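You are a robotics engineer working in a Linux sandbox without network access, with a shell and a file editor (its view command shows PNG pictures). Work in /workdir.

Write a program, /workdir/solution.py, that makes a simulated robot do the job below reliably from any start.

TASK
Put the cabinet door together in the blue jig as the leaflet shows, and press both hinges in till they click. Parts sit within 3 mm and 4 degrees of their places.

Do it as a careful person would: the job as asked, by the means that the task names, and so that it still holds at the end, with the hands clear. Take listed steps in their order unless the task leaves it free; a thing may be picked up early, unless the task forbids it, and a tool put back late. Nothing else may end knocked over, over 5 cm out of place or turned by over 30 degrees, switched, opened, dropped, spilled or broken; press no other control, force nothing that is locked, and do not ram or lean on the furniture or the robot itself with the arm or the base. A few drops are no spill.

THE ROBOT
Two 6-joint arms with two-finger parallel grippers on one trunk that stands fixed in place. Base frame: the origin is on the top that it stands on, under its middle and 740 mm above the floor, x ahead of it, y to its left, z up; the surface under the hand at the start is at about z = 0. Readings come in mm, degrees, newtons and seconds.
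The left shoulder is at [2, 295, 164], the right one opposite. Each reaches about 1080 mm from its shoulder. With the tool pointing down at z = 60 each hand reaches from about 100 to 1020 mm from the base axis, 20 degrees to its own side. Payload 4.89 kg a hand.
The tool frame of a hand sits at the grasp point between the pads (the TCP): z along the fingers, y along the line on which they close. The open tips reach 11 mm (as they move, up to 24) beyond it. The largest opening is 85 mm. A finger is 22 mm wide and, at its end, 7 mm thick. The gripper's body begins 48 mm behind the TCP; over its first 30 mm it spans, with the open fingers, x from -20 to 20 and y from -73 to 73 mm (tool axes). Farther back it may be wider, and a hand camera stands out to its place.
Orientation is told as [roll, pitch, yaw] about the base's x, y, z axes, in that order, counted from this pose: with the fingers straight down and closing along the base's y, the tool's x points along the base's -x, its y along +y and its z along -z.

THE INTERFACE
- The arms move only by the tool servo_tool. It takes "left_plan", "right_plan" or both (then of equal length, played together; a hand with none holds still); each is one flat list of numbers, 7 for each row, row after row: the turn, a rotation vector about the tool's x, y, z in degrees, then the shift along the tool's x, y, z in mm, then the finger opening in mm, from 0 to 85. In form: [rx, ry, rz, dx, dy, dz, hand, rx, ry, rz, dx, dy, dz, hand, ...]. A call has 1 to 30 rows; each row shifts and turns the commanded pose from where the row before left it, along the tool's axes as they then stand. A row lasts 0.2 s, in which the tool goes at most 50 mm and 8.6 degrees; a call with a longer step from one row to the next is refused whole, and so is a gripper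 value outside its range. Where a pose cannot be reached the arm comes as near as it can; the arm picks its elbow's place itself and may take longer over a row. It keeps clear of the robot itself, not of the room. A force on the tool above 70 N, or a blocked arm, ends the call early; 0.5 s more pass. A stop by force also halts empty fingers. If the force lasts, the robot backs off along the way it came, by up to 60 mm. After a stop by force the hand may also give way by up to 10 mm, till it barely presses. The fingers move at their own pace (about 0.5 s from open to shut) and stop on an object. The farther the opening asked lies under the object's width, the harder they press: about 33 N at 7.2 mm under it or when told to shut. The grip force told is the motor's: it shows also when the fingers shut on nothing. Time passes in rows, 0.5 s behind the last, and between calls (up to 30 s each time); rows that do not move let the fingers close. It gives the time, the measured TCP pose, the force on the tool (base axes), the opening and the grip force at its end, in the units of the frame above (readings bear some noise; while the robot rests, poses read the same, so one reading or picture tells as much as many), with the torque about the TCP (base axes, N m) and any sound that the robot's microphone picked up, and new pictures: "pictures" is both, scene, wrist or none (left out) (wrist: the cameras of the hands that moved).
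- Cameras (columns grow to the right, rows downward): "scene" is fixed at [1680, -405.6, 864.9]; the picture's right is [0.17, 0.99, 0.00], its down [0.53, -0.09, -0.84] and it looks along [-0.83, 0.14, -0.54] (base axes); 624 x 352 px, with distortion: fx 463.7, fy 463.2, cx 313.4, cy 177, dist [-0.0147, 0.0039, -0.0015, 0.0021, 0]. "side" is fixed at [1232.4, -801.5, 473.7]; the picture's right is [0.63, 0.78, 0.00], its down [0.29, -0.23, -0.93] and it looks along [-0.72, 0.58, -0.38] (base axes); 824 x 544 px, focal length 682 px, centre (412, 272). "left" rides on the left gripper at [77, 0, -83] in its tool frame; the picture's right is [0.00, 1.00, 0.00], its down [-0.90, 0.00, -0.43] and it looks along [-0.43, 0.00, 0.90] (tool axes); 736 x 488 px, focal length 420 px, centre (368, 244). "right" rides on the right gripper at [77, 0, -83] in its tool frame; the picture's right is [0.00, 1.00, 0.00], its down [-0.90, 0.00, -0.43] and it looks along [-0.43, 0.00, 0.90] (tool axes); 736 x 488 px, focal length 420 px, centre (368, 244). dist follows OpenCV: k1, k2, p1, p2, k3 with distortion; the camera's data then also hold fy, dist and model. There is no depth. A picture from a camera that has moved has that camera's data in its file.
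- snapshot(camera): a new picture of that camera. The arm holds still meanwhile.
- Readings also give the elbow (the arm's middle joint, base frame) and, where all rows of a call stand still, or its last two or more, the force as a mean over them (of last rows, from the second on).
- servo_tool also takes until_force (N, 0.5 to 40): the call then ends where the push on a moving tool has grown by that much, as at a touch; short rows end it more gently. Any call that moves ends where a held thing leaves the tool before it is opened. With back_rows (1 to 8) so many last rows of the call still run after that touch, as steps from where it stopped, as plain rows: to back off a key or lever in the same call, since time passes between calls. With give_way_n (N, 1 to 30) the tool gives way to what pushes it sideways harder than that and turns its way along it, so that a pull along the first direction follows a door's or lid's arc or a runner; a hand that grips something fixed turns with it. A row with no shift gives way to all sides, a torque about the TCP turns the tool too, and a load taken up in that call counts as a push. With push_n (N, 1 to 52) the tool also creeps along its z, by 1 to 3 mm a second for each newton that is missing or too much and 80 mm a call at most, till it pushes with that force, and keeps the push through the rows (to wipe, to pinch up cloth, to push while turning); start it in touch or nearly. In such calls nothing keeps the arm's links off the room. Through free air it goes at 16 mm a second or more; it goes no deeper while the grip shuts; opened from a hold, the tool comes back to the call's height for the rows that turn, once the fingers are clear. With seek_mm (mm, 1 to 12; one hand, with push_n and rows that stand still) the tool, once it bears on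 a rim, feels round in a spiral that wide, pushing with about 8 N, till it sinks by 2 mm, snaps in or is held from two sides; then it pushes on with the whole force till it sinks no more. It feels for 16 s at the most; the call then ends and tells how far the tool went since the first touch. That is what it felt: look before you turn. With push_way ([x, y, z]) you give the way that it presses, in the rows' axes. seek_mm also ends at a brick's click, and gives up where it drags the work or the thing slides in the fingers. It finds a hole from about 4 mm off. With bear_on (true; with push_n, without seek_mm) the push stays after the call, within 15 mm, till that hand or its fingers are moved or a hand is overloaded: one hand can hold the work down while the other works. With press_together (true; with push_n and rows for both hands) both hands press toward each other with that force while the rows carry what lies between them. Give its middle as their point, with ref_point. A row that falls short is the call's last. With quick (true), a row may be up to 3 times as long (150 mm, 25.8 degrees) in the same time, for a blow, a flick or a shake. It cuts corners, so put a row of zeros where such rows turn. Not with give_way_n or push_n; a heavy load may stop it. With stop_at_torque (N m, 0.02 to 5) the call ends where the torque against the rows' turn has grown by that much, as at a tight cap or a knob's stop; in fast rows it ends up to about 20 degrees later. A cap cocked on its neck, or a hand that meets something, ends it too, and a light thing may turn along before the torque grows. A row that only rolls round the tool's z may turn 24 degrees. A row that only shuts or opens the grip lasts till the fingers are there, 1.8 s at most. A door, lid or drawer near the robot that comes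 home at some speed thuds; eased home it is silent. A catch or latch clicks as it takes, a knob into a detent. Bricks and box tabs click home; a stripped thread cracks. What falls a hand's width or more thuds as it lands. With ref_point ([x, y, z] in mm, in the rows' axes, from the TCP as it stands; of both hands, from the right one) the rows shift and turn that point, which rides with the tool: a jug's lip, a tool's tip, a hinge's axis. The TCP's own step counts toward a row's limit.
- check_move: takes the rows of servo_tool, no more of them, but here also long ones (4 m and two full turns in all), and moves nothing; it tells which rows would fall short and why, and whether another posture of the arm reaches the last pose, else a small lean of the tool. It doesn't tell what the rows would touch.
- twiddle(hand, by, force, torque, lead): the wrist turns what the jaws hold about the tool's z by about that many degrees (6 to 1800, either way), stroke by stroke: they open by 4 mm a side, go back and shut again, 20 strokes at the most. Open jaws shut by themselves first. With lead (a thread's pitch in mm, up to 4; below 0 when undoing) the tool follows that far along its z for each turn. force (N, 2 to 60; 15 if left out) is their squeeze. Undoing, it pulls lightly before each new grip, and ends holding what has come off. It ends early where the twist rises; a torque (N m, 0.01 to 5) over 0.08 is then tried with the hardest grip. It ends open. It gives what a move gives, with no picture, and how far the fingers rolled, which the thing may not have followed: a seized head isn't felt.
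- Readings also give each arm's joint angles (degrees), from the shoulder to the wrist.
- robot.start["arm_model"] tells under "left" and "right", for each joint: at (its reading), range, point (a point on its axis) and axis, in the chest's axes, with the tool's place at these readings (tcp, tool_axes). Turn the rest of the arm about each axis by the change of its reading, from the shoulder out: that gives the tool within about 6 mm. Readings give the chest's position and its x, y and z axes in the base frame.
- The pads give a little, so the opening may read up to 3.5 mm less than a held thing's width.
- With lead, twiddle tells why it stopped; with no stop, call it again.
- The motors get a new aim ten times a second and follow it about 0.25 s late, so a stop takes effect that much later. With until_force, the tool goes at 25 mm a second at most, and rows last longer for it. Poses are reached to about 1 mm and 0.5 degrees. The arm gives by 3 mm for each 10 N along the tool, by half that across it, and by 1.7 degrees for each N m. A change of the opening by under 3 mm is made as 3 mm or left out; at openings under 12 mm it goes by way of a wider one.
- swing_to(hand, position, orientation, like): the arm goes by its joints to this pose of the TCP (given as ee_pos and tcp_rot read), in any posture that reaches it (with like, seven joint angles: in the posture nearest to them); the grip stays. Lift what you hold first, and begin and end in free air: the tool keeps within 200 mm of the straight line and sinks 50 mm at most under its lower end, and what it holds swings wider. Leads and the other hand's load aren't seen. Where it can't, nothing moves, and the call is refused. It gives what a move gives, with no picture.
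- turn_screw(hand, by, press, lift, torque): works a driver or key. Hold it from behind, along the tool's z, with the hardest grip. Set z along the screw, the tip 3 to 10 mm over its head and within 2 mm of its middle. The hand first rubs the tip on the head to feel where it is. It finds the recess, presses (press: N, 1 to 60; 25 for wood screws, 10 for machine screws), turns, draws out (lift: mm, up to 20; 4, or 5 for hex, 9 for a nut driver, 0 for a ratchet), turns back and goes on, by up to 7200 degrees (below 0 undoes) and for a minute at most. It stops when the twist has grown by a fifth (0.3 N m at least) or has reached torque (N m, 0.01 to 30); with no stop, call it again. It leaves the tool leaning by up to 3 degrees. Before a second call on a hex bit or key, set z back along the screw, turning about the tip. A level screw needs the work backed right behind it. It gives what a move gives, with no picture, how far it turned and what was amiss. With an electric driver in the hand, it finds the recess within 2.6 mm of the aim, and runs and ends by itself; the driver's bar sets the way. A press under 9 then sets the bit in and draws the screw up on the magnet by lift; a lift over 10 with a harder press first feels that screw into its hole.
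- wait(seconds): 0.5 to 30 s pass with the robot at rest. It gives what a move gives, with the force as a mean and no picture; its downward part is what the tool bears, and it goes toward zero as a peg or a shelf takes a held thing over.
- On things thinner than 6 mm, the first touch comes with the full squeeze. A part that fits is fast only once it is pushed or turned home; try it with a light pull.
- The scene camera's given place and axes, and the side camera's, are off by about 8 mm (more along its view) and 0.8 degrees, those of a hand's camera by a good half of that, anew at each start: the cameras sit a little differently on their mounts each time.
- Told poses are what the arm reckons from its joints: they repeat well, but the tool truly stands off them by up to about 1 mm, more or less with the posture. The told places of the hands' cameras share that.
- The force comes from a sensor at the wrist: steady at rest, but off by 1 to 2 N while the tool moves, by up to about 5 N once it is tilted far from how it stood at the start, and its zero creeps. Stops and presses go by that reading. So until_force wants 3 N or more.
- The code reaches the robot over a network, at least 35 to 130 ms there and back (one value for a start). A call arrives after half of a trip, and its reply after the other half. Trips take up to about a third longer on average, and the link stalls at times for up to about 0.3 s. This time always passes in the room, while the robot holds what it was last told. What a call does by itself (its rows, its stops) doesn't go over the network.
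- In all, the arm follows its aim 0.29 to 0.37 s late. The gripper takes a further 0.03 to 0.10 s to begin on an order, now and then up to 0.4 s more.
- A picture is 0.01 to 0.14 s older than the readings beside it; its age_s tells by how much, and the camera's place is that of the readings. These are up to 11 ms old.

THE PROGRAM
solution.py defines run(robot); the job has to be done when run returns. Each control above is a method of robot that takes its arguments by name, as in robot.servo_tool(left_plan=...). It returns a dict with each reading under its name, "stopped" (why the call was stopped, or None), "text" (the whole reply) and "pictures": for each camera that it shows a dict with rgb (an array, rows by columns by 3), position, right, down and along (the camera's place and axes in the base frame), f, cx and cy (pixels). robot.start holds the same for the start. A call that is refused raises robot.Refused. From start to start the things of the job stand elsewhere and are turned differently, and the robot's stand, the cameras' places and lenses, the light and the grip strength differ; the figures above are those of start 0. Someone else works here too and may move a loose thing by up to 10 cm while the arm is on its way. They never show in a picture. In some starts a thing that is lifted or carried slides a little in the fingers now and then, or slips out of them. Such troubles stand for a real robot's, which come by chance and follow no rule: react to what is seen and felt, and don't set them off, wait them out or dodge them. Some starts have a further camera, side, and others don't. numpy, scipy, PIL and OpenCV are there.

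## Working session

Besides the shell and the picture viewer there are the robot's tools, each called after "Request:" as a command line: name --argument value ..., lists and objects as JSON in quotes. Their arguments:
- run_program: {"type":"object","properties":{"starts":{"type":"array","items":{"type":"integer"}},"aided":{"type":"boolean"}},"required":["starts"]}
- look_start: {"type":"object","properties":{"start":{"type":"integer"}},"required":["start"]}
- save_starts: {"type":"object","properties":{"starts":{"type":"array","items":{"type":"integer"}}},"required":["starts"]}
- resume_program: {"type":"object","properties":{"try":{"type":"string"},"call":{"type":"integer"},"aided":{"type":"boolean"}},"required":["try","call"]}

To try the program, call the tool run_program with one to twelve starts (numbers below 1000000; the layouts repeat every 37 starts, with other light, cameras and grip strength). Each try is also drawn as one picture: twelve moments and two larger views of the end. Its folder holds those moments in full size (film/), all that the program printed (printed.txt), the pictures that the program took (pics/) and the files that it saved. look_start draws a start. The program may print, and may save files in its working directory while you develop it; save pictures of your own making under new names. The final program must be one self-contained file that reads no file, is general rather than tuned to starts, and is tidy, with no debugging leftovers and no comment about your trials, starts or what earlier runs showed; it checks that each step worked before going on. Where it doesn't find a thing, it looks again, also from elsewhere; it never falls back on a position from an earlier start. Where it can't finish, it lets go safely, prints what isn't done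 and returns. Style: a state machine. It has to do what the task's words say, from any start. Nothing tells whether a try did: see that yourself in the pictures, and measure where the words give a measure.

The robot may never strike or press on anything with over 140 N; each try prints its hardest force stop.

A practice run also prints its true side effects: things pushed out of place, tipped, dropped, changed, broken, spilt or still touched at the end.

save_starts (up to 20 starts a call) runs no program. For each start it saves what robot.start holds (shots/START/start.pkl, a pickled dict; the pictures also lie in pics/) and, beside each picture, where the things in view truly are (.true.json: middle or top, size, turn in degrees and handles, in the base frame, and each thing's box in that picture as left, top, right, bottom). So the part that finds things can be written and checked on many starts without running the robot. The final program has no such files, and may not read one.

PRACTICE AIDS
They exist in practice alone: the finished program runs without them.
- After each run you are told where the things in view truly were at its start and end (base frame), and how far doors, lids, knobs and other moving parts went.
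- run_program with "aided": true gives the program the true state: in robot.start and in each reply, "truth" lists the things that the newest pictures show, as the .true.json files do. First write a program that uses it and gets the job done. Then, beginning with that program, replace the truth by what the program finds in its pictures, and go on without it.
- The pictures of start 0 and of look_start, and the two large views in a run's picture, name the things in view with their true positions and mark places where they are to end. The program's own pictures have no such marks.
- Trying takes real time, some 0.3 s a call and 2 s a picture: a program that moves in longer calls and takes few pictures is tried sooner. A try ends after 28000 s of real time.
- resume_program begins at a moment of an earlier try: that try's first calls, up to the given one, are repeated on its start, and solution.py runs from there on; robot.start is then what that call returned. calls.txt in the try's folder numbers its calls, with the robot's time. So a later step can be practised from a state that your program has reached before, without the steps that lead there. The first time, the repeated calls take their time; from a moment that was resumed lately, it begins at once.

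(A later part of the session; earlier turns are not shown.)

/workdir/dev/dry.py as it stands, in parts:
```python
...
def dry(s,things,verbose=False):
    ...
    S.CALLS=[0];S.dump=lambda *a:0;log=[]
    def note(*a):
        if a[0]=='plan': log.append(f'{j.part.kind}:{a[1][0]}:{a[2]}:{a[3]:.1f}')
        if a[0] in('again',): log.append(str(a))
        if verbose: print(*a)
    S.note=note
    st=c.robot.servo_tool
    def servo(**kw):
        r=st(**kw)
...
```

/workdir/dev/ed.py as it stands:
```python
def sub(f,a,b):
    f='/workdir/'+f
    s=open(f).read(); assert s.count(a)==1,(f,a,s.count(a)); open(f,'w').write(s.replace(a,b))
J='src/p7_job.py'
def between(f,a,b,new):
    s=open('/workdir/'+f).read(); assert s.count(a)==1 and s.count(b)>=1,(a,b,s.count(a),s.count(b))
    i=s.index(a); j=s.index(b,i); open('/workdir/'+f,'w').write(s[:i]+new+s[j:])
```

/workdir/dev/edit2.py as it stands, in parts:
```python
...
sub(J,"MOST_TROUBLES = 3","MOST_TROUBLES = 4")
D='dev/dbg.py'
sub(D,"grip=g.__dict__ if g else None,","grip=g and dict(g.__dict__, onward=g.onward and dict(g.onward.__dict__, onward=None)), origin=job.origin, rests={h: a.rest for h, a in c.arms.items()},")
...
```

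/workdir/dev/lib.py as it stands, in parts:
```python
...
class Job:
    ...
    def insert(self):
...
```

```bash
cd /workdir; sed -n 331,640p src/p7_job.py
```

```text
        views = self.look_round(sorted(OVERVIEW + DOOR_VIEWS * bool(self.fitted), key=lambda wish: wish[0]))
        if len(views) < 3:
            raise Trouble('the arms do not get over the board')
        if is_first:
            kit.pose = spot_kit(views)
        mounts = cell.mounts if is_first else None
        kit.slack = np.array([30, 30, 2, 0.1, 0.1, 3])
        align(views, [kit], np.repeat([16, 12, 8, 6, 5, 3, 2], 3), mounts, self.fitted, wobble=True)
        kit.slack = None
        note('kit', to_step(kit.pose), kit.support, [to_step(m) for m in cell.mounts.values()])  #D
        if kit.support < 0.5:
            raise Trouble('the board with the jig is not found')
        self.review_door(views)
        missing = self.find_parts(views)
        for _ in range(2):
            if missing:
                note('missing', missing)  #D
                targets = np.c_[np.linspace(450, -450, 6), RNG.uniform(-150, 150, 6), np.zeros(6)]
                views += self.look_round((HANDS[int(at[0] < 0)], at + RNG.normal(0, 70, 3) * (1, 1, 0) + 340 * Z, at, -Y)
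                                         for at in targets)
                self.fit_door(views)
                missing = self.find_parts(views)
        shot(cell, views, 'survey')  #D
        if missing:
            raise Trouble(f'not found: {", ".join(missing)}')
        for part in cell.parts:
            part.slack = SETTLED
        align(views, cell.things(), [3, 3, 3, 2, 2], mounts, wobble=True)
        for place in self.places:
            for part in self.loose(place.kind):
                if not place.part and self.sits(part, place):
                    place.part, part.pose = part, part.pose @ self.nearest_alike(part, place)
        cell.unknown, self.in_doubt = None, False
        [tell(cell, p) for p in cell.parts]  #D
        return self.choose

    def choose(self):
        """Picks the next place by the leaflet and the part for it, or a part that has to make way first."""
        cell = self.cell
        self.worker, self.setbacks = cell.arms['right'], 0
        cell.park(self.watcher)
        if self.in_doubt:
            return self.survey
        if any(place.part and not place.clicked for place in self.hinges):
            return self.press
        places = next(filter(None, ([place for place in step if not place.part] for step in self.leaflet)), None)
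        if not places:
            return self.check
        parts = self.loose(places[0].kind)
        merits = np.zeros((len(parts), len(places)))
        if len(parts) > 1:
            for i, part in enumerate(parts):
                taking = takeable(cell, self.worker, part, GRIPS[part.kind])
                merits[i] = [best_merit(placeable(cell, self.worker, part, taking, self.goals(place))) for place in places]
            merits = merits * 1.1 + merits[::-1, ::-1] - [[50 * bool(self.lying_on(part))] for part in parts]
        i, k = np.unravel_index(merits.argmax(), merits.shape)
        self.part, self.target = parts[i], places[k]
        T, gates = self.goals(self.target)[0]
        way = [shift(gate) @ T for gate in [*gates, gates[-1] / 2, np.zeros(3)]]
        hindrance = self.lying_on(self.part) or self.lying_in(way, self.part.shape, -2, self.part)
        if hindrance:
            self.part, self.target = self.lying_on(hindrance) or hindrance, None
        note('choose', self.part.kind, merits.ravel(), self.target and self.target.pose[:3, 3])  #D
        return self.locate

    def locate(self):
        """Looks closely at the part from two sides."""
        cell, part = self.cell, self.part
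        views, known = cell.look_at(self.worker, part, 2), cell.things([part])[1:]
        found = views and refit(part, views, cell.kit, known)
        shot(cell, views, 'locate', found or part)  #D
        if found:
            part.pose = found.pose
            tell(cell, found)  #D
            return self.plan
        found = views and search(part.kind, views[-1:], cell.kit, known, part.middle)
        if not found:
            raise Trouble(f'the {part.kind} is not where it was')
        part.pose = found.pose
        tell(cell, found)  #D
        return self.again(self.locate, f'the {part.kind} is not made out')

    def plan(self):
        """Finds a grip that brings the part to its place, or else to where it can be taken for that."""
        cell, part, takings = self.cell, self.part, {}
        for self.place, self.then, able, goals in self.options():
            for arm in (self.worker, self.watcher):
                with arm.alone():
                    if arm not in takings:
                        takings[arm] = takeable(cell, arm, part, GRIPS[part.kind])
                    self.grip = takings[arm] and first_feasible(cell, arm, part, able(cell, arm, part, takings[arm], goals))
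                if self.grip:
                    grip = self.grip  #D
                    note('plan', arm.hand, self.then.__name__, grip.merits, grip.openings, grip.tools[:3, 3], grip.tools[:3, 2], grip.tools[:3, 0], to_step(inv(cell.kit.pose) @ grip.goal[0]))  #D
                    self.worker, self.origin = arm, part.pose
                    cell.park(self.watcher)
                    return self.take
        neighbour = self.lying_in([part.pose], part.shape, -35, part)
        if not neighbour or not self.target:
            raise Trouble(f'no grip is found for the {part.kind}')
        self.part, self.target = neighbour, None
        return self.locate

    def options(self):
        """What can be done with the part, the best first: its next place, the state after its
        carrying, the function that picks the grips for that, and the goals that this is given."""
        part = self.part
        goals = self.goals(self.target) if self.target else []
        stands = [s for s in self.stands if s.kind == part.kind and gap(part.pose, self.goal(s))[0] > 10]
        for place in [self.target, *stands] if self.target else stands * (part.kind == 'panel'):
            yield place, self.line_up, placeable, self.goals(place)
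        yield None, self.lay_down, layable, goals
        yield self.target, self.hand_over, passable, goals

    def take(self):
        cell, arm, part = self.cell, self.worker, self.part
        tool = part.pose @ self.grip.tools
        arm.grip(self.grip.openings)
        arm.travel(tool @ shift(0, 0, -BACKING[-1]))
        if not self.is_there(part, [cell.view(arm.hand)]):
            return self.retake(f'the {part.kind} has moved')
        if not arm.feel(tool, 8, 3) or not (self.is_there(part, [cell.view(arm.hand)]) or part.support > 0.4):
            note('not arrived', arm.stopped, to_step(inv(tool) @ arm.tool))  #D
            arm.slide(tool @ shift(0, 0, -BACKING[-1]))
            return self.retake(f'the fingers do not get round the {part.kind}')
        arm.settle(tool)
        arm.grip(0)
        note('gripped', arm.opening, arm.reading('ft_force'), to_step(inv(tool) @ arm.tool))  #D
        if abs(arm.opening + 1 - self.grip.width) > 3:
            arm.grip(max(self.grip.openings, arm.opening + 6))
            arm.withdraw()
            return self.retake(f'the fingers do not close on the {part.kind}')
        arm.held, arm.grasp, arm.width = part, inv(arm.tool) @ part.pose, arm.opening
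        if self.watcher.held:
            self.watcher.let_go()
            cell.park(self.watcher)
        elif not arm.feel(shift(0, 0, LIFT) @ arm.aim, 20, 4):
            arm.slide(tool, 3)
            arm.let_go()
            raise Trouble(f'the {part.kind} does not come free')
        return self.carry

    def retake(self, reason):
        """The state with which a failed taking begins again."""
        if not self.watcher.held:
            return self.again(self.locate, reason)
        self.swap()
        return self.again(self.hand_over, reason)

    def carry(self):
        T, gates = self.grip.goal
        self.worker.travel(shift(gates[0]) @ T @ inv(self.worker.grasp))
        self.setbacks = 0
        return self.then

    def hand_over(self):
        """The watching hand takes the part from the working one, and goes on with it."""
        self.measure(2)
        self.worker.settle(self.grip.goal[0] @ inv(self.worker.grasp))
        self.swap()
        self.then = self.line_up
        return self.take

    def lay_down(self):
        arm = self.worker
        arm.feel(shift(0, 0, -LIFT - 8) @ arm.aim, 4, 3)
        note('laid', to_step(inv(self.grip.goal[0]) @ self.part.pose), arm.stopped)  #D
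        arm.let_go()
        self.part.pose = self.grip.goal[0]
        return self.choose

    def line_up(self):
        """Takes the part through the gates, and measures it at each."""
        cell, arm, part, place = self.cell, self.worker, self.part, self.place
        self.alike = self.nearest_alike(part, place)
        for offsets in (place.gates, [place.hover]):
            stations = [self.tool_at(offset) for offset in (*place.gates, np.zeros(3))]
            self.measure(1, self.front, [*stations[1:], stations[-1] @ shift(0, 0, -BACKING[-1])])
            with arm.alone():
                stations = [self.tool_at(offset)[None] for offset in (*place.gates, np.zeros(3))]
                if room(cell.space(arm, None, [part], NO_LOAD), stations, -1.5, 0)[0] < -1.5:
                    raise Trouble(f'the {part.kind} has slid too far in the fingers')
            if not self.trail:
                arm.tare()
            for offset in offsets:
                if not arm.feel(self.tool_at(offset), 5, 3):
                    self.retrace()
                    return self.again(self.line_up, f'the {part.kind} meets something on its way')
                self.trail.append(arm.aim)
            note('gate', self.off())  #D
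        return self.insert

    def insert(self):
        arm, place, R = self.worker, self.place, self.cell.kit.pose[:3, :3]
        slant = SLANT * (place is self.panel)
        narrow = X if place in (self.lower, *self.hinges) else Y
        arm.steer(self.tool_at(place.hover, slant), moved(arm.grasp, self.front).mean(0), R @ narrow)
        note('steered', self.off())  #D
        self.trail.append(arm.aim)
        is_in = not slant or self.lead(108.5, True)
        if slant and is_in:
            self.trail.append(arm.aim)
            arm.nudge(self.tool_at(self.offset) @ inv(self.tool_at(self.offset, slant)))
        if not (is_in and self.lead(place.short)):
            self.retrace()
            return self.again(self.line_up, f'the {self.part.kind} does not go home')
        self.trail = []
        return self.release

    def release(self):
        cell, part, place = self.cell, self.part, self.place
        self.worker.let_go()
        part.slack = SETTLED * ([0.05, 1, 1, 1, 1, 1] if place is self.lower else 1)
        views = [cell.view(hand) for hand in HANDS]
        self.fit_door(views, [part])
        note('released', self.off(), part.support)  #D
        shot(self.cell, views, 'released', self.part)  #D
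        if part.support < 0.5 or not self.sits(part, place):
            raise Trouble(f'the {part.kind} has not stayed in its place')
        if place is self.target:
            place.part, part.pose = part, part.pose @ self.alike
        cell.park(self.watcher)
        return self.choose if place.part or self.in_doubt or not self.target else self.locate

    def press(self):
        """Squeezes a hinge's wing and the stile between the fingers till the hinge clicks."""
        cell, arm = self.cell, self.worker
        place = next(place for place in self.hinges if place.part and not place.clicked)
        tools = pliers(cell, arm, place.part, self.goal(place))
        if not len(tools):
            raise Trouble('the fingers do not get at the hinge')
        tool = tools[self.setbacks % len(tools)]
        arm.grip(PLIERS_OPENING)
        arm.travel(tool @ shift(0, 0, -BACKING[-1]))
        if arm.feel(tool, 6, 3):
            arm.tare()
            for opening in (24, 20, 0, 0):
                arm.grip(opening)
                arm.nudge(shift(tool[:3, 1] * (arm.felt[0] @ tool[:3, 1]) / 8))
                note('squeeze', arm.opening, arm.reading('gripper_force'), arm.felt[0], cell.clicks)  #D
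            place.clicked = cell.clicks > sum(hinge.clicked for hinge in self.hinges)
            arm.grip(PLIERS_OPENING)
        arm.withdraw()
        if not place.clicked:
            return self.again(self.press, 'the hinge does not click')
        place.part.pose = self.goal(place)
        return self.choose

    def check(self):
        """Looks at the finished door."""
        views = self.look_round(DOOR_VIEWS)
        self.review_door(views)
        shot(self.cell, views, 'check')  #D
        [tell(self.cell, p) for p in self.cell.parts]  #D
        if self.loose():
            raise Trouble('the door is not as it should be')
        return None

    def recover(self):
        """After a step that went wrong: frees the hands, so that everything can be looked at anew."""
        cell, self.in_doubt = self.cell, True
        if self.watcher.held:
            self.swap()
        for arm in (self.watcher, self.worker):
            if not arm.held and cell.space(arm).clearance(arm.joints)[0] < 15:
                arm.grip(arm.opening + 14)
                arm.withdraw()
        cell.park(self.watcher)
        if not self.worker.held:
            self.trail = []
            return self.survey
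        self.retrace()
        return self.set_aside

    def set_aside(self):
        """Finds a way to be rid of the held part: to put it down, to hand it over, or to put it back."""
        cell, arm, part = self.cell, self.worker, self.part
        held = [Grips(self.grip.axis, arm.width, inv(arm.grasp)[None], np.zeros(1))]
        options = [(self.clips, self.line_up, placeable, self.goals(self.clips))] * (part.kind == 'panel')
        options += [(None, self.lay_down, layable, []),
                    (self.target, self.hand_over, passable, self.goals(self.target) if self.target else []),
                    (None, self.lay_down, placeable, [(self.origin, [LIFT * Z])])]
        for self.place, self.then, able, goals in options:
            for self.grip in ranked(able(cell, arm, part, held, goals))[:10]:
                T, gates = self.grip.goal
                if cell.space(arm).route(arm.tool, shift(gates[0]) @ T @ self.grip.tools) is not None:
                    return self.carry
        raise Trouble(f'no place is found to put the {part.kind} down')

    def finish(self):
        """Lets go safely, takes the hands clear, and tells what is not done."""
        for arm in self.cell.arms.values():
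            with contextlib.suppress(Trouble):
                if arm.held:
                    arm.feel(shift(0, 0, -arm.tool[2, 3]) @ arm.aim, 4, 4)
                    arm.let_go()
            with contextlib.suppress(Trouble):
                self.cell.park(arm)
        for place in self.places:
            if not place.part:
                print(f'Not done: a {place.kind} is not in its place.')
            elif place in self.hinges and not place.clicked:
                print('Not done: a hinge has not clicked.')


MOST_TROUBLES = 4


def run(robot):
    Job(robot).run()
```

```bash
cd /workdir; cat src/p4_vision.py
```

```text
# ---------------------------------------------------------------- seeing

class Thing:
    """A shape at a pose.  slack is how far a fit may move it: mm and degrees on its own axes."""

    def __init__(self, kind, T=None, slack=None):
        self.kind, self.pose, self.slack = kind, T, slack
        self.shape = KIT if kind == 'kit' else SHAPES[kind]
        self.support = self.seen = self.merit = 0.0

    @property
    def middle(self):
        return moved(self.pose, self.shape.middle[None])[0]

    @property
    def solids(self):
        return self.shape.solids.at(self.pose)

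    @property
    def evidence(self):
        """Edges that were found speak for the pose, those that were missed against it."""
        return (self.support - 0.6) * self.seen

    @contextlib.contextmanager
    def supposed(self, T):
        before, self.pose = self.pose, T
        try:
            yield
        finally:
            self.pose = before


def solids_of(things, base=None):
    return Solids((base.faces if base else []) + [f for thing in things for f in thing.solids.faces])


class Sight:
    """A camera's place and lens, and what of the robot stands in its way."""

    def __init__(self, T, lens, size, fingers=None, balls=None):
        self.pose, self.lens, self.size = T, np.array(lens, float), np.array(size)
        self.fingers, self.balls = fingers, balls

    def local(self, points):
        return (points - self.pose[:3, 3]) @ self.pose[:3, :3]

    def pixels(self, points):
        p = self.local(points)
        return p[..., :2] / np.maximum(p[..., 2:], 1) * self.lens[0] + self.lens[1:]

    def rays(self, pixels):
        return np.c_[(pixels - self.lens[1:]) / self.lens[0], np.ones(len(pixels))] @ self.pose[:3, :3].T

    def robot_hit(self, rays):
        """Per ray: the share of its length at which it meets the robot."""
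        share = np.full(len(rays), np.inf)
        if self.fingers is not None:
            share = self.fingers.hit(np.zeros(3), rays @ self.pose[:3, :3], 1.2)[0]
        if self.balls is not None:
            to, length = self.balls[:, :3] - self.pose[:3, 3], np.linalg.norm(rays, axis=1)
            along = (rays / length[:, None]).astype(np.float32) @ to.T.astype(np.float32)
            inside = along ** 2 - ((to ** 2).sum(1) - self.balls[:, 3] ** 2).astype(np.float32)
            enter = np.where((inside > 0) & (along > 0), along - np.sqrt(abs(inside)), np.inf)
            share = np.minimum(share, enter.min(1) / length)
        return share

    def shows(self, points, solids):
        uv = self.pixels(points)
        shown = ((uv > 5) & (uv < self.size - 6)).all(1) & (self.local(points)[:, 2] > 25)
        rays = points[shown] - self.pose[:3, 3]
        shown[shown] = (solids.hit(self.pose[:3, 3], rays, -0.12)[0] >= 1) & (self.robot_hit(rays) >= 1)
        return shown

    def lone_edges(self, thing, solids):
        """Which edge points show, and for each of them 1 / the number of edges that run together there."""
        world = moved(thing.pose, thing.shape.edges)
        shown = self.shows(world, solids)
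        if shown.sum() < 3:
            return shown, np.ones(shown.sum())
        uv, along = self.edge_terms(thing, shown)[:2]
        world, tangents = world[shown], thing.shape.tangents[shown] @ thing.pose[:3, :3].T
        spacing = thing.shape.step * self.lens[0] / self.local(world)[:, 2]
        i, j = cKDTree(uv).query_pairs(np.median(spacing) / 2 + 3, output_type='ndarray').T
        apart = uv[j] - uv[i]
        together = ((abs((along[i] * along[j]).sum(1)) > 0.9) & (abs((apart * along[i]).sum(1)) < spacing[i] / 2)
                    & (abs(apart[:, 0] * along[i, 1] - apart[:, 1] * along[i, 0]) < 2.5)
                    & (np.linalg.norm(np.cross(world[j] - world[i], tangents[i]), axis=1) > 0.8))
        return shown, 1 / (1 + np.bincount(np.r_[i[together], j[together]], minlength=len(uv)))

    def edge_terms(self, thing, chosen):
        """For edge points: pixel, direction in the picture, and how the distance across the
        edge changes with a step of the thing and with a step of the camera."""
        points, R = thing.shape.edges[chosen], thing.pose[:3, :3]
        world = moved(thing.pose, points)
        uv, p = self.pixels(world), self.local(world)
        along = (self.pixels(world + 0.1 * thing.shape.tangents[chosen] @ R.T) - uv) * p[:, 2:] / self.lens[0] * 10
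        facing = np.clip(np.linalg.norm(along, axis=1) * 2 - 0.3, 0, 1)
        along = unit(along)
        across = np.c_[-along[:, 1], along[:, 0]]
        g = np.c_[across, -(across * p[:, :2]).sum(1) / p[:, 2]] * self.lens[0] / p[:, 2:]
        h = g @ self.pose[:3, :3].T @ R
        return uv, along, facing, np.c_[h, np.radians(np.cross(points, h))], -np.c_[g, np.radians(np.cross(p, g))]

    def knowledge(self, thing, solids):
        """The information matrix that this sight gives about the thing's pose."""
        shown, lone = self.lone_edges(thing, solids)
        if len(lone) < 3:
            return np.zeros((6, 6))
        _, _, facing, J, _ = self.edge_terms(thing, shown)
        sharp = J.T @ (J * (0.02 * thing.shape.step * facing * lone ** 2)[:, None])
        return sharp @ np.linalg.inv(np.eye(6) + np.diag([0.02] * 3 + [0.005] * 3) @ sharp)


class View(Sight):
    """A picture with its camera's pose."""

    def __init__(self, picture, camera, mount=np.eye(4), fingers=None, balls=None):
        rgb = np.ascontiguousarray(picture['rgb'][..., :3], np.uint8)
        f, cx, cy = picture['f'], picture['cx'] - 0.5, picture['cy'] - 0.5
        if picture.get('dist') is not None:
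            lens = np.array([[f, 0, cx], [0, picture.get('fy', f), cy], [0, 0, 1.0]])
            plain = np.array([[f, 0, cx], [0, f, cy], [0, 0, 1.0]])
            rgb = cv2.undistort(rgb, lens, np.array(picture['dist'], float), None, plain)
        turned = Rotation.from_matrix(np.array([picture[k] for k in ('right', 'down', 'along')]).T)
        self.told, self.camera = pose(turned.as_matrix(), picture['position']), camera
        super().__init__(self.told @ mount, (f, cx, cy), rgb.shape[1::-1], fingers, balls)
        self.wobble = np.zeros(6)
        self.image = cv2.GaussianBlur(rgb.astype(np.float32), (0, 0), 0.7)

    def tints(self):
        """Per pixel: log red over green, log blue over green, log green."""
        log = np.log(cv2.GaussianBlur(self.image, (0, 0), 0.9) + 4)
        return log[..., 0] - log[..., 1], log[..., 2] - log[..., 1], log[..., 1]

    def edge_offsets(self, uv, along, reach):
        """How far across each expected edge the picture's edge lies, and how clear it is."""
        across = np.c_[-along[:, 1], along[:, 0]]
        steps = np.arange(-reach - 1, reach + 1.01, 0.5)
        profile = 0
        for k in (-2, 0, 2):
            at = (uv[:, None] + steps[:, None] * across[:, None] + k * along[:, None]).astype(np.float32)
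            profile = profile + cv2.remap(self.image, at[..., 0], at[..., 1], cv2.INTER_CUBIC,
                                          borderMode=cv2.BORDER_REPLICATE) / 3
        slope = np.linalg.norm(profile[:, 2:] - profile[:, :-2], axis=2)
        before, here, after, steps = slope[:, :-2], slope[:, 1:-1], slope[:, 2:], steps[2:-2]
        peaks = (here > before) & (here >= after) & (here > 3)
        merit = peaks * np.sqrt(here) * np.exp(-0.5 * (steps / (0.6 * reach)) ** 2)
        best = (np.arange(len(uv)), merit.argmax(1))
        bend = np.minimum(before[best] - 2 * here[best] + after[best], -1e-6)
        offset = steps[best[1]] + np.clip(0.25 * (before[best] - after[best]) / bend, -0.5, 0.5)
        return offset, (merit[best] > 0) * np.minimum(here[best] / 14, 1)


WOBBLE = np.array([0.45] * 3 + [0.06] * 3)      # the arm's true pose about its told one
MOUNT_SLACK = np.array([4.0, 4.0, 8.0] + [0.5] * 3)


def align(views, things, reaches, mounts=None, hiding=(), wobble=False):
    """Moves the things that have slack till their edges lie on those in the pictures.

    The other things are landmarks; the hiding ones only stand in the way.  With wobble, each
    camera's pose is fitted too, and with mounts its seat on the hand.  Each thing is told the
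    share of its visible edges that were found (support), and how many edges show (seen).
    """
    loose = [t for t in things if t.slack is not None]
    cameras = list(mounts or ())
    shaky = views if wobble else []
    slack = np.concatenate([t.slack for t in loose] + [MOUNT_SLACK] * len(cameras) + [WOBBLE] * len(shaky))
    blocks = np.arange(len(slack)).reshape(-1, 6)
    origins = [t.pose for t in loose]
    seats = [view.pose @ inv(from_step(view.wobble)) for view in shaky]
    state = np.concatenate([np.zeros(6 * len(loose))] + [to_step(mounts[c]) for c in cameras]
                           + [view.wobble for view in shaky])
    for turn_number, reach in enumerate(reaches):
        if turn_number in (0, len(reaches) // 2, len(reaches) - 1):
            solids = solids_of([*things, *hiding])
            edges = [[view.lone_edges(thing, solids) for thing in things] for view in views]
        normal, pull = np.diag(slack ** -2.0), -state / slack ** 2
        found, visible = np.zeros((2, len(things)))
        for v, view in enumerate(views):
            for i, (thing, (shown, lone)) in enumerate(zip(things, edges[v])):
                if len(lone) < 3:
                    continue
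                uv, along, facing, by_thing, by_camera = view.edge_terms(thing, shown)
                offset, clear = view.edge_offsets(uv, along, reach)
                weight = 0.15 * clear * facing * lone ** 2 / (1 + (offset / (0.3 * reach)) ** 2)
                counts = facing * lone * thing.shape.weights[shown]
                close = abs(offset) < np.maximum(1.2, 0.45 * np.linalg.norm(by_thing[:, :3], axis=1))
                found[i] += counts @ (np.minimum(2 * clear, 1) * close)
                visible[i] += counts.sum()
                terms = [(blocks[len(loose) + len(cameras) + v], by_camera)] if wobble else []
                if view.camera in cameras:
                    terms.append((blocks[len(loose) + cameras.index(view.camera)], by_camera))
                if thing in loose:
                    terms.append((blocks[loose.index(thing)], by_thing))
                if terms:
                    index, J = np.concatenate([t[0] for t in terms]), np.hstack([t[1] for t in terms])
                    normal[np.ix_(index, index)] += J.T @ (J * weight[:, None])
                    pull[index] += J.T @ (weight * offset)
        state = state + np.linalg.solve(normal, pull) * (1.5 if reach > 2 else 1)
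        steps = state.reshape(-1, 6)
        for thing, origin, step in zip(loose, origins, steps):
            thing.pose = origin @ from_step(step)
        for camera, step in zip(cameras, steps[len(loose):]):
            mounts[camera] = from_step(step)
        for view, seat, step in zip(shaky, seats, steps[len(loose) + len(cameras):]):
            view.wobble = step
            view.pose = (view.told @ mounts[view.camera] if view.camera in cameras else seat) @ from_step(step)
    for i, thing in enumerate(things):
        thing.support, thing.seen = found[i] / max(visible[i], 1), visible[i]


def judged(kind, T, views, hiding):
    """A thing at this pose that is told how well the pictures bear it out."""
    thing = Thing(kind, T, np.full(6, 0.1))
    align(views, [thing], [2], hiding=hiding)
    return thing


def lookup(image, uv):
    """The image's values at pixels, and which pixels lie in it."""
    size = np.array(image.shape[1::-1])
    inside = ((uv > 0) & (uv < size - 1)).all(-1)
    at = (np.clip(uv, 0, size - 1) + 0.5).astype(np.int32)
    return image[at[..., 1], at[..., 0]], inside


def climb(poses, merit, spreads, keep, tries=16):
    """Improves the best poses by random steps of shrinking spread; the best comes first."""
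    for spread, count in zip(spreads, keep):
        poses = poses[np.argsort(-merit(poses, spread))[:count]]
        for _ in range(3):
            steps = RNG.normal(size=(len(poses), tries, 6)) * spread * (RNG.random((len(poses), tries, 6)) < 0.6)
            steps[:, 0] = 0
            near = poses[:, None] @ from_step(steps.reshape(-1, 6)).reshape(-1, tries, 4, 4)
            best = merit(near.reshape(-1, 4, 4), spread).reshape(-1, tries).argmax(1)
            poses = near[np.arange(len(poses)), best]
    return poses[np.argsort(-merit(poses, spreads[-1]))]


def spot_kit(views):
    """The kit's rough pose, from the green of the board and the blue of the jig."""
    board = np.array([(x, y, 12) for x in np.linspace(-395, 395, 24) for y in np.linspace(-148, 148, 9)
                      if abs(x) > 185 or y < 0])
    rim = np.array([(x, y, 0) for x in np.linspace(-410, 410, 24) for y in (-182, 182)]
                   + [(x, y, 0) for x in (-432, 432) for y in np.linspace(-160, 160, 12)])
    jig = np.array([(x, y, 24) for x in np.linspace(-165, 165, 10) for y in (18, 70, 122)]
                   + [(s * 155, 60, z) for s in SIDES for z in np.linspace(60, 215, 10)])
    maps = []
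    for view in views:
        red, blue, _ = view.tints()
        is_blue = (blue - red > 0.35) & (blue > 0.08)
        maps.append((((red < -0.05) & (blue < -0.05)).astype(np.float32), is_blue.astype(np.float32)))

    def merit(poses, _=None):
        total = 0
        for points, colour, sign in ((board, 0, 1), (rim, 0, -1), (jig, 1, 1)):
            world = moved(poses, points)
            seen = [lookup(m[colour], view.pixels(world)) for view, m in zip(views, maps)]
            count = sum(inside.sum(1) for _, inside in seen)
            total = total + sign * sum((value * inside).sum(1) for value, inside in seen) / (count + len(points) / 4)
        return total

    grid = box(np.arange(200, 900, 50), np.arange(-600, 600, 50), (0,))
    poses = (shift(grid)[:, None] @ turn(Z, np.arange(0, 360, 15))).reshape(-1, 4, 4)
    flat = np.array([1, 1, 0, 0, 0, 0.25])
    return climb(poses, merit, [25 * flat, 10 * flat, 3 * flat], [30, 8, 3])[0]
```

```bash
cd /workdir; cat src/p4b_search.py src/p6_grasp.py
```

```text
# ---------------------------------------------------------------- finding the parts

class Clues:
    """What one picture says about where a part may be: pixels that nothing known explains, and edges."""

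    CELL = 4

    def __init__(self, view, kit, known, near=None):
        self.view = view
        self.range = view.pose[2, 3] - 30 if near is None else max(view.local(near)[2], 80)
        columns, rows = view.size // self.CELL
        grid = np.stack(np.meshgrid(np.arange(columns), np.arange(rows)), -1).reshape(-1, 2)
        rays, eye = view.rays((grid + 0.5) * self.CELL - 0.5), view.pose[:3, 3]
        depth, which = solids_of([kit] + known).hit(eye, rays)
        ground = np.where(which < 0, 3, np.append(KIT_COLOURS, 4)[np.minimum(which, len(KIT_COLOURS))])
        robot = view.robot_hit(rays)
        table = moved(inv(kit.pose), eye + rays * (-eye[2] / np.minimum(rays[:, 2:], -1e-6)))
        beyond = (abs(table[:, 0]) > 640) | (table[:, 1] < -330) | (table[:, 1] > np.where(table[:, 0] < 10, 175, 230))
        ground[(ground == 3) & beyond] = 4
        ground[robot < depth] = 4

        def spread_out(values):
            return cv2.resize(values.reshape(rows, columns), tuple(view.size), interpolation=cv2.INTER_NEAREST)

        red, blue, light = view.tints()
        green = (red < -0.05) & (blue < -0.12) & (light > 3.8)
        if green.sum() < 500:
            red, blue, light = red + 0.17, blue + 0.29, light - 4.8
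        else:
            red, blue, light = (c - np.median(c[green]) for c in (red, blue, light))
        unlike = [(np.hypot(red, blue) - 0.13) / 0.05, (0.3 - blue + red) / 0.15,
                  np.maximum((light + 0.1) / 0.15, np.minimum(red - blue - 0.15, light + 0.8) / 0.08),
                  (np.maximum(blue + 0.12, 0) * 0.85 + (0.39 - red) * 0.55 - 0.12) / 0.06, np.zeros_like(red)]
        self.strange = np.ones_like(red)
        for colour, measure in enumerate(unlike):
            near = cv2.dilate(spread_out((ground == colour).astype(np.uint8)), np.ones((5, 5))) > 0
            self.strange[near] = np.clip(measure[near], -1, self.strange[near])
        self.depth = spread_out(np.minimum(depth, robot).astype(np.float32))

        gx, gy = (cv2.Sobel(np.log(view.image + 12), cv2.CV_32F, *d) / 8 for d in ((1, 0), (0, 1)))
        grain = np.stack([(gy * gy - gx * gx).sum(2), -2 * (gx * gy).sum(2)], -1)
        power = np.linalg.norm(grain, axis=2, keepdims=True)
        self.grains = {0: grain / (power + 0.004)}

    def grain(self, level):
        """The edges' doubled directions, blurred over 2 ** level pixels."""
        if level not in self.grains:
            self.grains[level] = cv2.GaussianBlur(self.grains[0], (0, 0), 2 ** level) * np.hypot(1, 0.7 * 2 ** level)
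        return self.grains[level]

    def _sample(self, image, p):
        uv = p[..., :2] / np.maximum(p[..., 2:], 1) * self.view.lens[0] + self.view.lens[1:]
        depth, inside = lookup(self.depth, uv)
        return lookup(image, uv)[0], inside & (p[..., 2] < depth + 8) & (p[..., 2] > 25)

    def at(self, points):
        value, shown = self._sample(self.strange, self.view.local(points))
        return value * shown

    def merit(self, shape, poses, blur, count):
        """For each pose: how well the shape covers strange pixels, and its edges lie on edges."""
        merits = np.zeros(len(poses))
        middles = moved(poses, shape.middle[None])[:, 0]
        uv, distance = self.view.pixels(middles), self.view.local(middles)[:, 2]
        border = np.ptp(shape.corners, axis=0).max() / 2 * self.view.lens[0] / np.maximum(distance[:, None], 1)
        near = ((uv > -border) & (uv < self.view.size + border)).all(1) & (distance > 0)
        if not near.any():
            return merits
        M = (inv(self.view.pose) @ poses[near]).astype(np.float32)
        turned = M[:, :3, :3].swapaxes(1, 2)
        p = moved(M, shape.skin[:count].astype(np.float32))
        facing = -(shape.normals[:count].astype(np.float32) @ turned * p).sum(2) / np.linalg.norm(p, axis=2)
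        value, shown = self._sample(self.strange, p)
        nearness = np.minimum(self.range / np.maximum(p[..., 2], 1), 1.5) ** 2
        cover = (np.maximum(facing, 0) * nearness * value * shown).mean(1)

        some = shape.outline[:count]
        p, t = moved(M, shape.edges[some].astype(np.float32)), shape.tangents[some].astype(np.float32) @ turned
        front = np.minimum(*((shape.sides[some, k].astype(np.float32) @ turned * p).sum(2) for k in (0, 1))) < 0
        dx, dy = (t[..., k] - p[..., k] / np.maximum(p[..., 2], 1) * t[..., 2] for k in (0, 1))
        length = np.hypot(dx, dy) + 1e-6
        level = int(np.clip(np.round(np.log2(blur * self.view.lens[0] / np.median(distance[near]))), 0, 4))
        grain, shown = self._sample(self.grain(level), p)
        match = np.clip((grain[..., 0] * (dx * dx - dy * dy) + grain[..., 1] * 2 * dx * dy) / length ** 2, -0.2, 0.9)
        merits[near] = 2.5 * cover + 2.5 * ((match - 0.15) * length * front * shown).mean(1)
        return merits


RESTS = {'plain stile': [(Z, 2), (-Z, 2), (Y, 1), (-Y, 1)],
         'bored stile': [(Z, 2), (-Z, 2), (Y, 1), (-Y, 1)],
         'panel': [(Z, 2), (Y, 2)],
         'rail': [(Y, 6), (X, 1), (-X, 1), (Z, 1), (Y + Z, 1), (Z - Y, 1)],
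         'hinge': [(Z, 12), (-Z, 2), (Y, 1), (-Y, 1), (X, 1)]}      # a part's upward axis, and how usual it is
TWINS = {'plain stile': [turn(X, 180)], 'bored stile': [turn(X, 180), turn(Y, 180), turn(Z, 180)],
         'panel': [], 'rail': [turn(Z, 180)], 'hinge': []}           # turns that leave the outline nearly alike
FREE = np.array([8.0] * 3 + [8.0] * 3)


def guesses(kind, clue, count):
    """Resting poses that put the part on strange pixels, along the edges there; and the points at those pixels."""
    shape, view = SHAPES[kind], clue.view
    rows, columns = np.nonzero(cv2.erode(clue.strange, np.ones((4, 4))) > 0.5)
    if not len(rows):
        return np.zeros((0, 4, 4)), np.zeros((0, 3))
    pixels = np.c_[columns, rows][RNG.integers(0, len(rows), count)]
    grain = lookup(clue.grain(3), pixels)[0]
    angle = np.arctan2(grain[:, 1], grain[:, 0]) / 2
    drop, aside = (view.rays(uv) for uv in (pixels, pixels + np.c_[np.cos(angle), np.sin(angle)]))
    drop, aside = (rays / np.minimum(rays[:, 2:], -1e-3) for rays in (drop, aside))
    yaw = np.degrees(np.arctan2(*(aside - drop).T[1::-1])) + 90 * RNG.integers(0, 4, count)
    wild = RNG.random((count, 1)) ** 2 * (0.25 if 'stile' in kind else 1)
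    ups, shares = map(np.array, zip(*RESTS[kind]))
    ups = ups[RNG.choice(len(ups), count, p=shares / shares.sum())]
    lean = from_step(RNG.normal(size=(count, 6)) * wild * [0, 0, 0, 22, 22, 25])
    poses = turn(Z, yaw) @ lean @ inv(axes(ups, np.where(ups[:, :1] == 0, X, Y)))
    floor = RNG.choice([0, 12, 12, 12], count) + RNG.exponential(12, count) * (RNG.random(count) < 0.4)
    poses[:, 2, 3] = floor - moved(poses, shape.corners[::3])[..., 2].min(1)
    spots = moved(poses, shape.skin[RNG.integers(0, len(shape.skin), (count, 3))])
    spots = spots[np.arange(count), spots[..., 2].argmax(1)]
    points = view.pose[:3, 3] + drop * (spots[:, 2:] - view.pose[2, 3])
    return shift(points - spots) @ poses, points


def distinct(poses, count):
    """The first poses that differ from each other."""
    chosen = []
    for T in poses:
        if len(chosen) < count and all(gap(T, U)[0] > 3 or gap(T, U)[1] > 4 for U in chosen):
            chosen.append(T)
    return chosen


def best_fit(kind, poses, clues, hiding, spreads, keep, resting=True):
    """Brings rough poses to fit the pictures; gives the best as a thing."""
    shape, views = SHAPES[kind], [clue.view for clue in clues]
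    lever = np.minimum(np.degrees(2.5 / np.sqrt(np.ptp(shape.corners, axis=0) ** 2 @ (1 - np.eye(3)))), 2)

    solids = solids_of(hiding, TABLE.at(hiding[0].pose))
    probes = np.vstack([shape.corners[RNG.permutation(len(shape.corners))[:30]], shape.skin[:20]])

    def merit(poses, spread, count=90):
        total = sum(clue.merit(shape, poses, 0.8 * spread[0], count) for clue in clues)
        if resting and len(poses) < 3000:
            points = moved(poses, probes)
            height = solids.near(points[:, 0], 320).distance(points).min(1)
            total -= 0.1 * np.maximum(-height - 1 - spread[0] / 2, 0) + 0.03 * np.maximum(height - 5 - spread[0], 0)
        return total

    def polished(T):
        thing = Thing(kind, T, FREE)
        align(views, [thing], [5, 4, 4, 3, 3, 2, 2], hiding=hiding)
        thing.merit = max(merit(thing.pose[None], [1.0], 600)[0], 0) ** 0.5 * thing.support
        return thing

    steps = [s * np.r_[1, 1, 1, lever] for s in spreads]
    things = [polished(T) for T in distinct(climb(poses, merit, steps, keep), 4)]
    best = max(things, key=lambda thing: thing.merit)
    for twin in [np.eye(4)] + TWINS[kind]:
        shaken = best.pose @ twin @ from_step(RNG.normal(size=(12, 6)) * 2 * steps[-1])
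        things += [polished(T) for T in [best.pose @ twin] + distinct(climb(shaken, merit, steps[-2:], [12, 6]), 2)]
    top = max(thing.merit for thing in things)
    return max((thing for thing in things if thing.merit >= 0.95 * top), key=lambda thing: thing.evidence)


def search(kind, views, kit, known, near=None):
    """Looks for a part of this kind among what the known things leave unexplained; None if it isn't there."""
    clues = [Clues(view, kit, known, near) for view in views]
    for _ in range(3):
        poses, points = map(np.concatenate, zip(*(guesses(kind, clue, 32000 // len(clues)) for clue in clues)))
        votes, local = np.array([clue.at(points) for clue in clues]), moved(inv(kit.pose), points)
        good = (abs(local[:, 0]) < 620) & (abs(local[:, 1] + 30) < 250)
        if near is not None:
            good &= np.linalg.norm(points[:, :2] - near[:2], axis=1) < 280
        liking = votes.sum(0) + 2 * np.minimum(votes, 0).sum(0) + RNG.normal(size=len(points)) * 1.5
        poses = poses[good][np.argsort(-liking[good])[:8000]]
        if kind == 'panel':
            poses = np.concatenate([poses, [kit.pose @ PANEL_CLIPS]])
        if len(poses):
            thing = best_fit(kind, poses, clues, [kit] + known, [7, 4, 2, 1], [120, 50, 20, 10])
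            if is_credible(thing, clues, [kit] + known):
                return thing
    return None


def refit(part, views, kit, known):
    """The part as these pictures show it near its known pose; None if it isn't there."""
    clues = [Clues(view, kit, known, part.middle) for view in views]
    poses = part.pose @ from_step(RNG.normal(size=(40, 6)) * np.linspace(0, 4, 40)[:, None])
    thing = best_fit(part.kind, poses, clues, [kit] + known, [2, 1], [16, 8])
    return thing if is_credible(thing, clues, [kit] + known, 3) else None


def is_credible(thing, clues, hiding, trust=0):
    """Whether the thing's edges were found, and its faces lie on pixels that nothing else explains.

    trust counts as so many such pixels, for a thing that is expected there.
    """
    points, normals = moved(thing.pose, thing.shape.skin), thing.shape.normals @ thing.pose[:3, :3].T
    solids, votes = solids_of([thing] + hiding), []
    for clue in clues:
        facing = (normals * unit(clue.view.pose[:3, 3] - points)).sum(1)
        votes.append(clue.at(points) * clue.view.shows(points, solids) * facing ** 2)
    thing.cover = (np.maximum(votes, 0).sum() + trust) / max(np.abs(votes).sum() + trust, 2)
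    return thing.seen > 60 and thing.support > 0.62 and thing.cover > (0.5 if thing.kind == 'hinge' else 0.72)


def slid_poses(part, tool, views, kit, known):
    """The likeliest poses of a held part that may have slid and turned between the fingers."""
    clues = [Clues(view, kit, known, part.middle) for view in views]
    pads, closing = tool @ shift(0, 0, 8), abs(tool[:3, 1] @ part.pose[:3, :3]) > 0.7
    steps = RNG.normal(size=(4000, 6)) * [10, 0, 10, 0, 14, 0]
    lever = np.degrees(2.5 / np.linalg.norm(np.ptp(part.shape.corners, axis=0)))
    poses = climb(pads @ from_step(steps) @ inv(pads) @ part.pose,
                  lambda poses, spread: sum(clue.merit(part.shape, poses, 0.8 * spread.max(), 120) for clue in clues),
                  [s * np.r_[~closing, closing * min(lever, 1)] for s in (3, 1.5, 0.7)], [60, 30, 16])
    return distinct(poses, 4)


# ---------------------------------------------------------------- choosing grips

def both_ways(*values):
    return sorted({s * v for v in values for s in SIDES})


STILE_PINCHES = [(1, 19, box(both_ways(0, 25, 50), (0,), both_ways(0, 5.5, 12))),
                 (2, 57, box(both_ways(0, 25, 50), both_ways(0, 3, 5.5), (0,)))]
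# Per kind: the axis on which the fingers close, the width there, and places for the middle between the tips.
PINCHES = {'plain stile': STILE_PINCHES, 'bored stile': STILE_PINCHES,
           'panel': [(1, 5.6, box(both_ways(0, 35, 70, 82), (0,), both_ways(0, 28, 42)))],
           'rail': [(0, 57, box((0,), both_ways(0, 5.5, 7.5), both_ways(0, 10, 18, 26, 34))),
                    (1, 19, box(both_ways(0, 8), (0,), both_ways(0, 12, 24, 34)))],
           'hinge': [(1, 15.8, box((21, 27, 38, 50), (0,), (2.8, 5.5, 13))), (0, 34, box((0,), (0,), (-1.5,)))]}
BACKING = np.array([0, 6, 14, 24, 38, 60.0])    # stations on the way to a grip
LIFT = 35.0
PLIERS_OPENING = 35.0
RESTING = {'plain stile': [Z, -Z, Y, -Y], 'bored stile': [Z, -Z, Y, -Y], 'rail': [Y, -Y], 'panel': [Y, -Y],
           'hinge': [Z - 0.3 * X]}
NO_LOAD = np.zeros((0, 3))


class Grips:
    """Ways to hold a part at one width: tool poses in the part's frame, how good each is, the
    opening to come in with, the goal (a pose and the gates before it) that they serve, and the
    grip with which the other hand takes over there."""

    def __init__(self, axis, width, tools, merits):
        self.axis, self.width, self.tools, self.merits = axis, width, tools, merits
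        self.openings, self.goal, self.onward = np.full(len(tools), width + 14.0), None, None

    def but(self, **changes):
        grips = copy.copy(self)
        vars(grips).update(changes)
        return grips

    def only(self, chosen):
        return self.but(tools=self.tools[chosen], merits=self.merits[chosen], openings=self.openings[chosen])


def pinches(kind, axis, width, tips):
    """The grips that close along this axis of the part with enough of the pads on it."""
    closing, solids = np.eye(3)[axis], SHAPES[kind].solids
    level = turn(closing, np.arange(0, 360, 15)) @ axes(np.roll(closing, 1), np.roll(closing, 2))
    turned = np.concatenate([level, level @ turn(Z, 180)])
    tools = (shift(tips)[:, None] @ turned @ shift(0, 0, -tip_reach(width))).reshape(-1, 4, 4)
    pad = box(np.linspace(-10, 10, 6), (0,), tip_reach(width) - np.linspace(1, 36, 14))
    touch = np.array([solids.distance(moved(tools, pad + s * (width / 2 - 1.5) * Y)) < 0 for s in SIDES])
    area = touch.sum(2).min(0)
    balls = gripper_balls(width + 6)
    good = ((solids.distance(moved(tools, balls[:, :3])) - balls[:, 3]).min(1) > 1) & (area >= 12)
    middles = moved(tools[good], (touch.all(0)[good] @ pad / area[good, None])[:, None])[:, 0]
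    slant = np.degrees(np.arccos(np.minimum(abs(tools[good, :3, 2]).max(1), 1)))
    return Grips(axis, width, tools[good], 0.7 * np.log(area[good]) - np.linalg.norm(middles, axis=1) / 35 - slant / 30)


GRIPS = {kind: [pinches(kind, *pinch) for pinch in ways] for kind, ways in PINCHES.items()}


def ranked(choice):
    """The grips one by one, the best first."""
    return sorted((grips.only(i) for grips in choice for i in range(len(grips.tools))), key=lambda grip: -grip.merits)


def best_merit(choice):
    return max([grips.merits.max() for grips in choice] + [-5])


def room(space, stations, least, spare=JOINT_SPARE):
    """The least clearance over each row's stations (tool poses); rows under least aren't followed up."""
    gaps = np.full(len(stations[0]), np.inf)
    for tools in stations:
        live = gaps >= least
        if live.any():
            gaps[live] = np.minimum(gaps[live], space.clearance(space.linkage.joints(tools[live], spare)))
    return gaps


def backed(tools):
    return [tools @ shift(0, 0, -back) for back in BACKING]


def takeable(cell, arm, part, choice):
    """Those of the grips with which the arm can take the part where it lies."""
    found = []
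    for grips in choice:
        tools = part.pose @ grips.tools
        shut = room(cell.space(arm, grips.width, [part], NO_LOAD), [tools, shift(0, 0, LIFT) @ tools], 0.9)
        gaps, openings = np.zeros((2, len(tools)))
        for play, least in ((24, 4), (16, 2.5), (24, 2.5), (10, 1.5)):
            left = (shut >= 0.9) & (openings == 0)
            coming = room(cell.space(arm, grips.width + play, load=NO_LOAD), backed(tools[left]), least)
            fits = np.flatnonzero(left)[coming >= least]
            gaps[fits] = np.minimum(coming[coming >= least], shut[fits] + 4)
            openings[fits] = grips.width + play
        found.append(grips.but(merits=grips.merits + np.minimum(gaps, 6) / 6, openings=openings).only(openings > 0))
    return [grips for grips in found if len(grips.tools)]


def placeable(cell, arm, part, choice, goals):
    """Those of the grips with which the arm can bring the part to one of the goals, and leave it there."""
    found = []
    for grips, (T, gates) in itertools.product(choice, goals):
        way = [shift(gate) @ T @ grips.tools for gate in [np.zeros(3), *gates]]
        gaps = room(cell.space(arm, grips.width, [part], NO_LOAD), way, 0.5)
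        live = gaps >= 0.5
        leaving = room(cell.space(arm, grips.width + 14, [part], NO_LOAD), backed(way[0][live]), 0.5)
        gaps[live] = np.minimum(gaps[live] + 4, leaving)
        found.append(grips.but(merits=grips.merits + np.minimum(gaps, 6) / 6, goal=(T, gates)).only(gaps >= 0.5))
    return [grips for grips in found if len(grips.tools)]


def resting_poses(cell, part, count=1500):
    """Poses in which the part would lie free on the board."""
    ups = np.array(RESTING[part.kind])[RNG.integers(0, len(RESTING[part.kind]), count)]
    yaws = RNG.integers(0, 2, count) * 180 + RNG.uniform(-1, 1, count) * (6 if 'stile' in part.kind else 90)
    poses = shift(RNG.uniform((-380, -140, 0), (380, 130, 0), (count, 3))) @ turn(Z, yaws) @ inv(axes(ups, X))
    poses[:, 2, 3] = BOARD_Z - moved(poses, part.shape.corners)[..., 2].min(1)
    points = moved(poses, part.shape.feelers)
    others = solids_of(cell.things([part]))
    apart = Solids(others.faces[1:]).distance(moved(cell.kit.pose, points)).min(1)
    return cell.kit.pose @ poses[(abs(points[..., :2]) < (400, 150)).all((1, 2)) & (apart > 14)]


def layable(cell, arm, part, choice, goals=()):
    """Those of the grips with which the arm can lay the part down where it can then be taken for a goal."""
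    fitting = placeable(cell, arm, part, GRIPS[part.kind], goals) if goals else GRIPS[part.kind]
    found = []
    for T in resting_poses(cell, part)[:150]:
        laying = placeable(cell, arm, part, choice, [(T, [LIFT * Z])])
        with part.supposed(T):
            onward = laying and takeable(cell, arm, part, fitting)
        if onward:
            for grips in laying:
                grips.merits += 2 * best_merit(onward) - gap(part.pose, T)[0] / 400
            found += laying
        if len(found) > 25:
            break
    return found


def passable(cell, giver, part, choice, goals):
    """Those of the grips with which the arm can hold the part out so that the other one can take it for a goal."""
    taker = giver.mate
    with taker.alone():
        fitting = placeable(cell, taker, part, GRIPS[part.kind], goals)
    holds = ranked(choice)
    if not holds or not fitting:
        return []
    count = 3000
    holds = [holds[i] for i in RNG.integers(0, min(len(holds), 150), count)]
    poses = (cell.kit.pose @ shift(RNG.uniform((60, -110, 170), (300, -40, 330), (count, 3)))
             @ turn(Z, RNG.uniform(0, 360, count)) @ turn(Y, RNG.normal(0, 8, count)) @ turn(X, RNG.uniform(0, 360, count)))
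    tools = poses @ np.array([grip.tools for grip in holds])
    gaps = room(cell.space(giver, holds[0].width + 14, [part], NO_LOAD), backed(tools)[::5], 25)
    gaps = np.minimum(gaps, solids_of(cell.things([part])).distance(moved(poses, part.shape.feelers)).min(1))
    found = []
    for i in np.flatnonzero((gaps > 25) & (tools[:, 2, 2] < -0.2))[:200]:
        with part.supposed(poses[i]), giver.supposed(tools[i]):
            taking = ranked(takeable(cell, taker, part, fitting))
        if taking:
            hold = holds[i].but(merits=holds[i].merits + taking[0].merits, goal=(poses[i], [np.zeros(3)]), onward=taking[0])
            found.append(hold.only(np.newaxis))
        if len(found) > 25:
            break
    return found


def pliers(cell, arm, hinge, seat):
    """Tool poses that put one finger on a wing of the hinge and the other behind the stile."""
    tools = []
    for (slant, x, y), s, roll in itertools.product([(30, -13, 13), (25, -18, 10), (40, -11, 15)], SIDES, (0, 180)):
        along = -turn(Z, s * slant)[:3, 0]
        tools.append(seat @ axes(along, np.cross(Z, along), (x, s * y, -8)) @ shift(0, 0, -tip_reach(21)) @ turn(Z, roll))
    tools = np.array(tools)
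    return tools[room(cell.space(arm, PLIERS_OPENING, [hinge]), backed(tools), 2) >= 2]


def is_feasible(cell, arm, part, grip):
    """Whether there are free ways to the grip, and with the part from there to the first gate."""
    T, gates = grip.goal
    tool = part.pose @ grip.tools
    if cell.space(arm, grip.openings).route(arm.tool, tool @ shift(0, 0, -BACKING[-1])) is None:
        return False
    carrying = cell.space(arm, grip.width, [part], moved(inv(grip.tools), part.shape.feelers))
    return carrying.route(shift(0, 0, LIFT) @ tool, shift(gates[0]) @ T @ grip.tools) is not None


def first_feasible(cell, arm, part, choice):
    return next((grip for grip in ranked(choice)[:20] if is_feasible(cell, arm, part, grip)), None)
```

```bash
cd /workdir; python - <<'E'
import sys; sys.path.insert(0,'dev')
from ed import *
sub('dev/dbg.py',"""def note(*a):
    print(*[('%.2f' % x if isinstance(x, (float, np.floating)) else x) for x in a], flush=True)""","""def note(*a):
    with open('log.txt', 'a') as f:
        print(*[('%.2f' % x if isinstance(x, (float, np.floating)) else x) for x in a], file=f)
_print = print
def print(*a, **k):
    _print(*a, **k)
    if 'file' not in k: note('PRINT', *a)""")
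E
ls runs | tail -12; ls runs/*022* | head -50; grep -n "note" dev/dry.py dev/data.py | head
```

```text
020_start2
020_start8
021_start1
021_start2
022_start0
022_start1
022_start13
022_start23
022_start26
022_start3
022_start6
022_start8
runs/022_start0:
calls.txt
d01_survey.jpg
d01_survey.pkl
d02_locate.jpg
d02_locate.pkl
d03_measure.jpg
d03_measure.pkl
d04_measure.jpg
d04_measure.pkl
d05_released.jpg
d05_released.pkl
d06_locate.jpg
d06_locate.pkl
d07_measure.jpg
d07_measure.pkl
d08_measure.jpg
d08_measure.pkl
d09_measure.jpg
d09_measure.pkl
d10_released.jpg
d10_released.pkl
d11_locate.jpg
d11_locate.pkl
d12_measure.jpg
d12_measure.pkl
d13_measure.jpg
d13_measure.pkl
d14_released.jpg
d14_released.pkl
d15_locate.jpg
d15_locate.pkl
d16_measure.jpg
d16_measure.pkl
d17_measure.jpg
d17_measure.pkl
d18_released.jpg
d18_released.pkl
d19_locate.jpg
d19_locate.pkl
d20_measure.jpg
d20_measure.pkl
d21_measure.jpg
d21_measure.pkl
d22_released.jpg
d22_released.pkl
d23_locate.jpg
d23_locate.pkl
d24_there.jpg
d24_there.pkl
dev/dry.py:14:    def note(*a):
dev/dry.py:18:    S.note=note
dev/data.py:44:def note(*a):
dev/data.py:46:S.note=note;S.shot=lambda *a:0;S.tell=lambda *a:0
```

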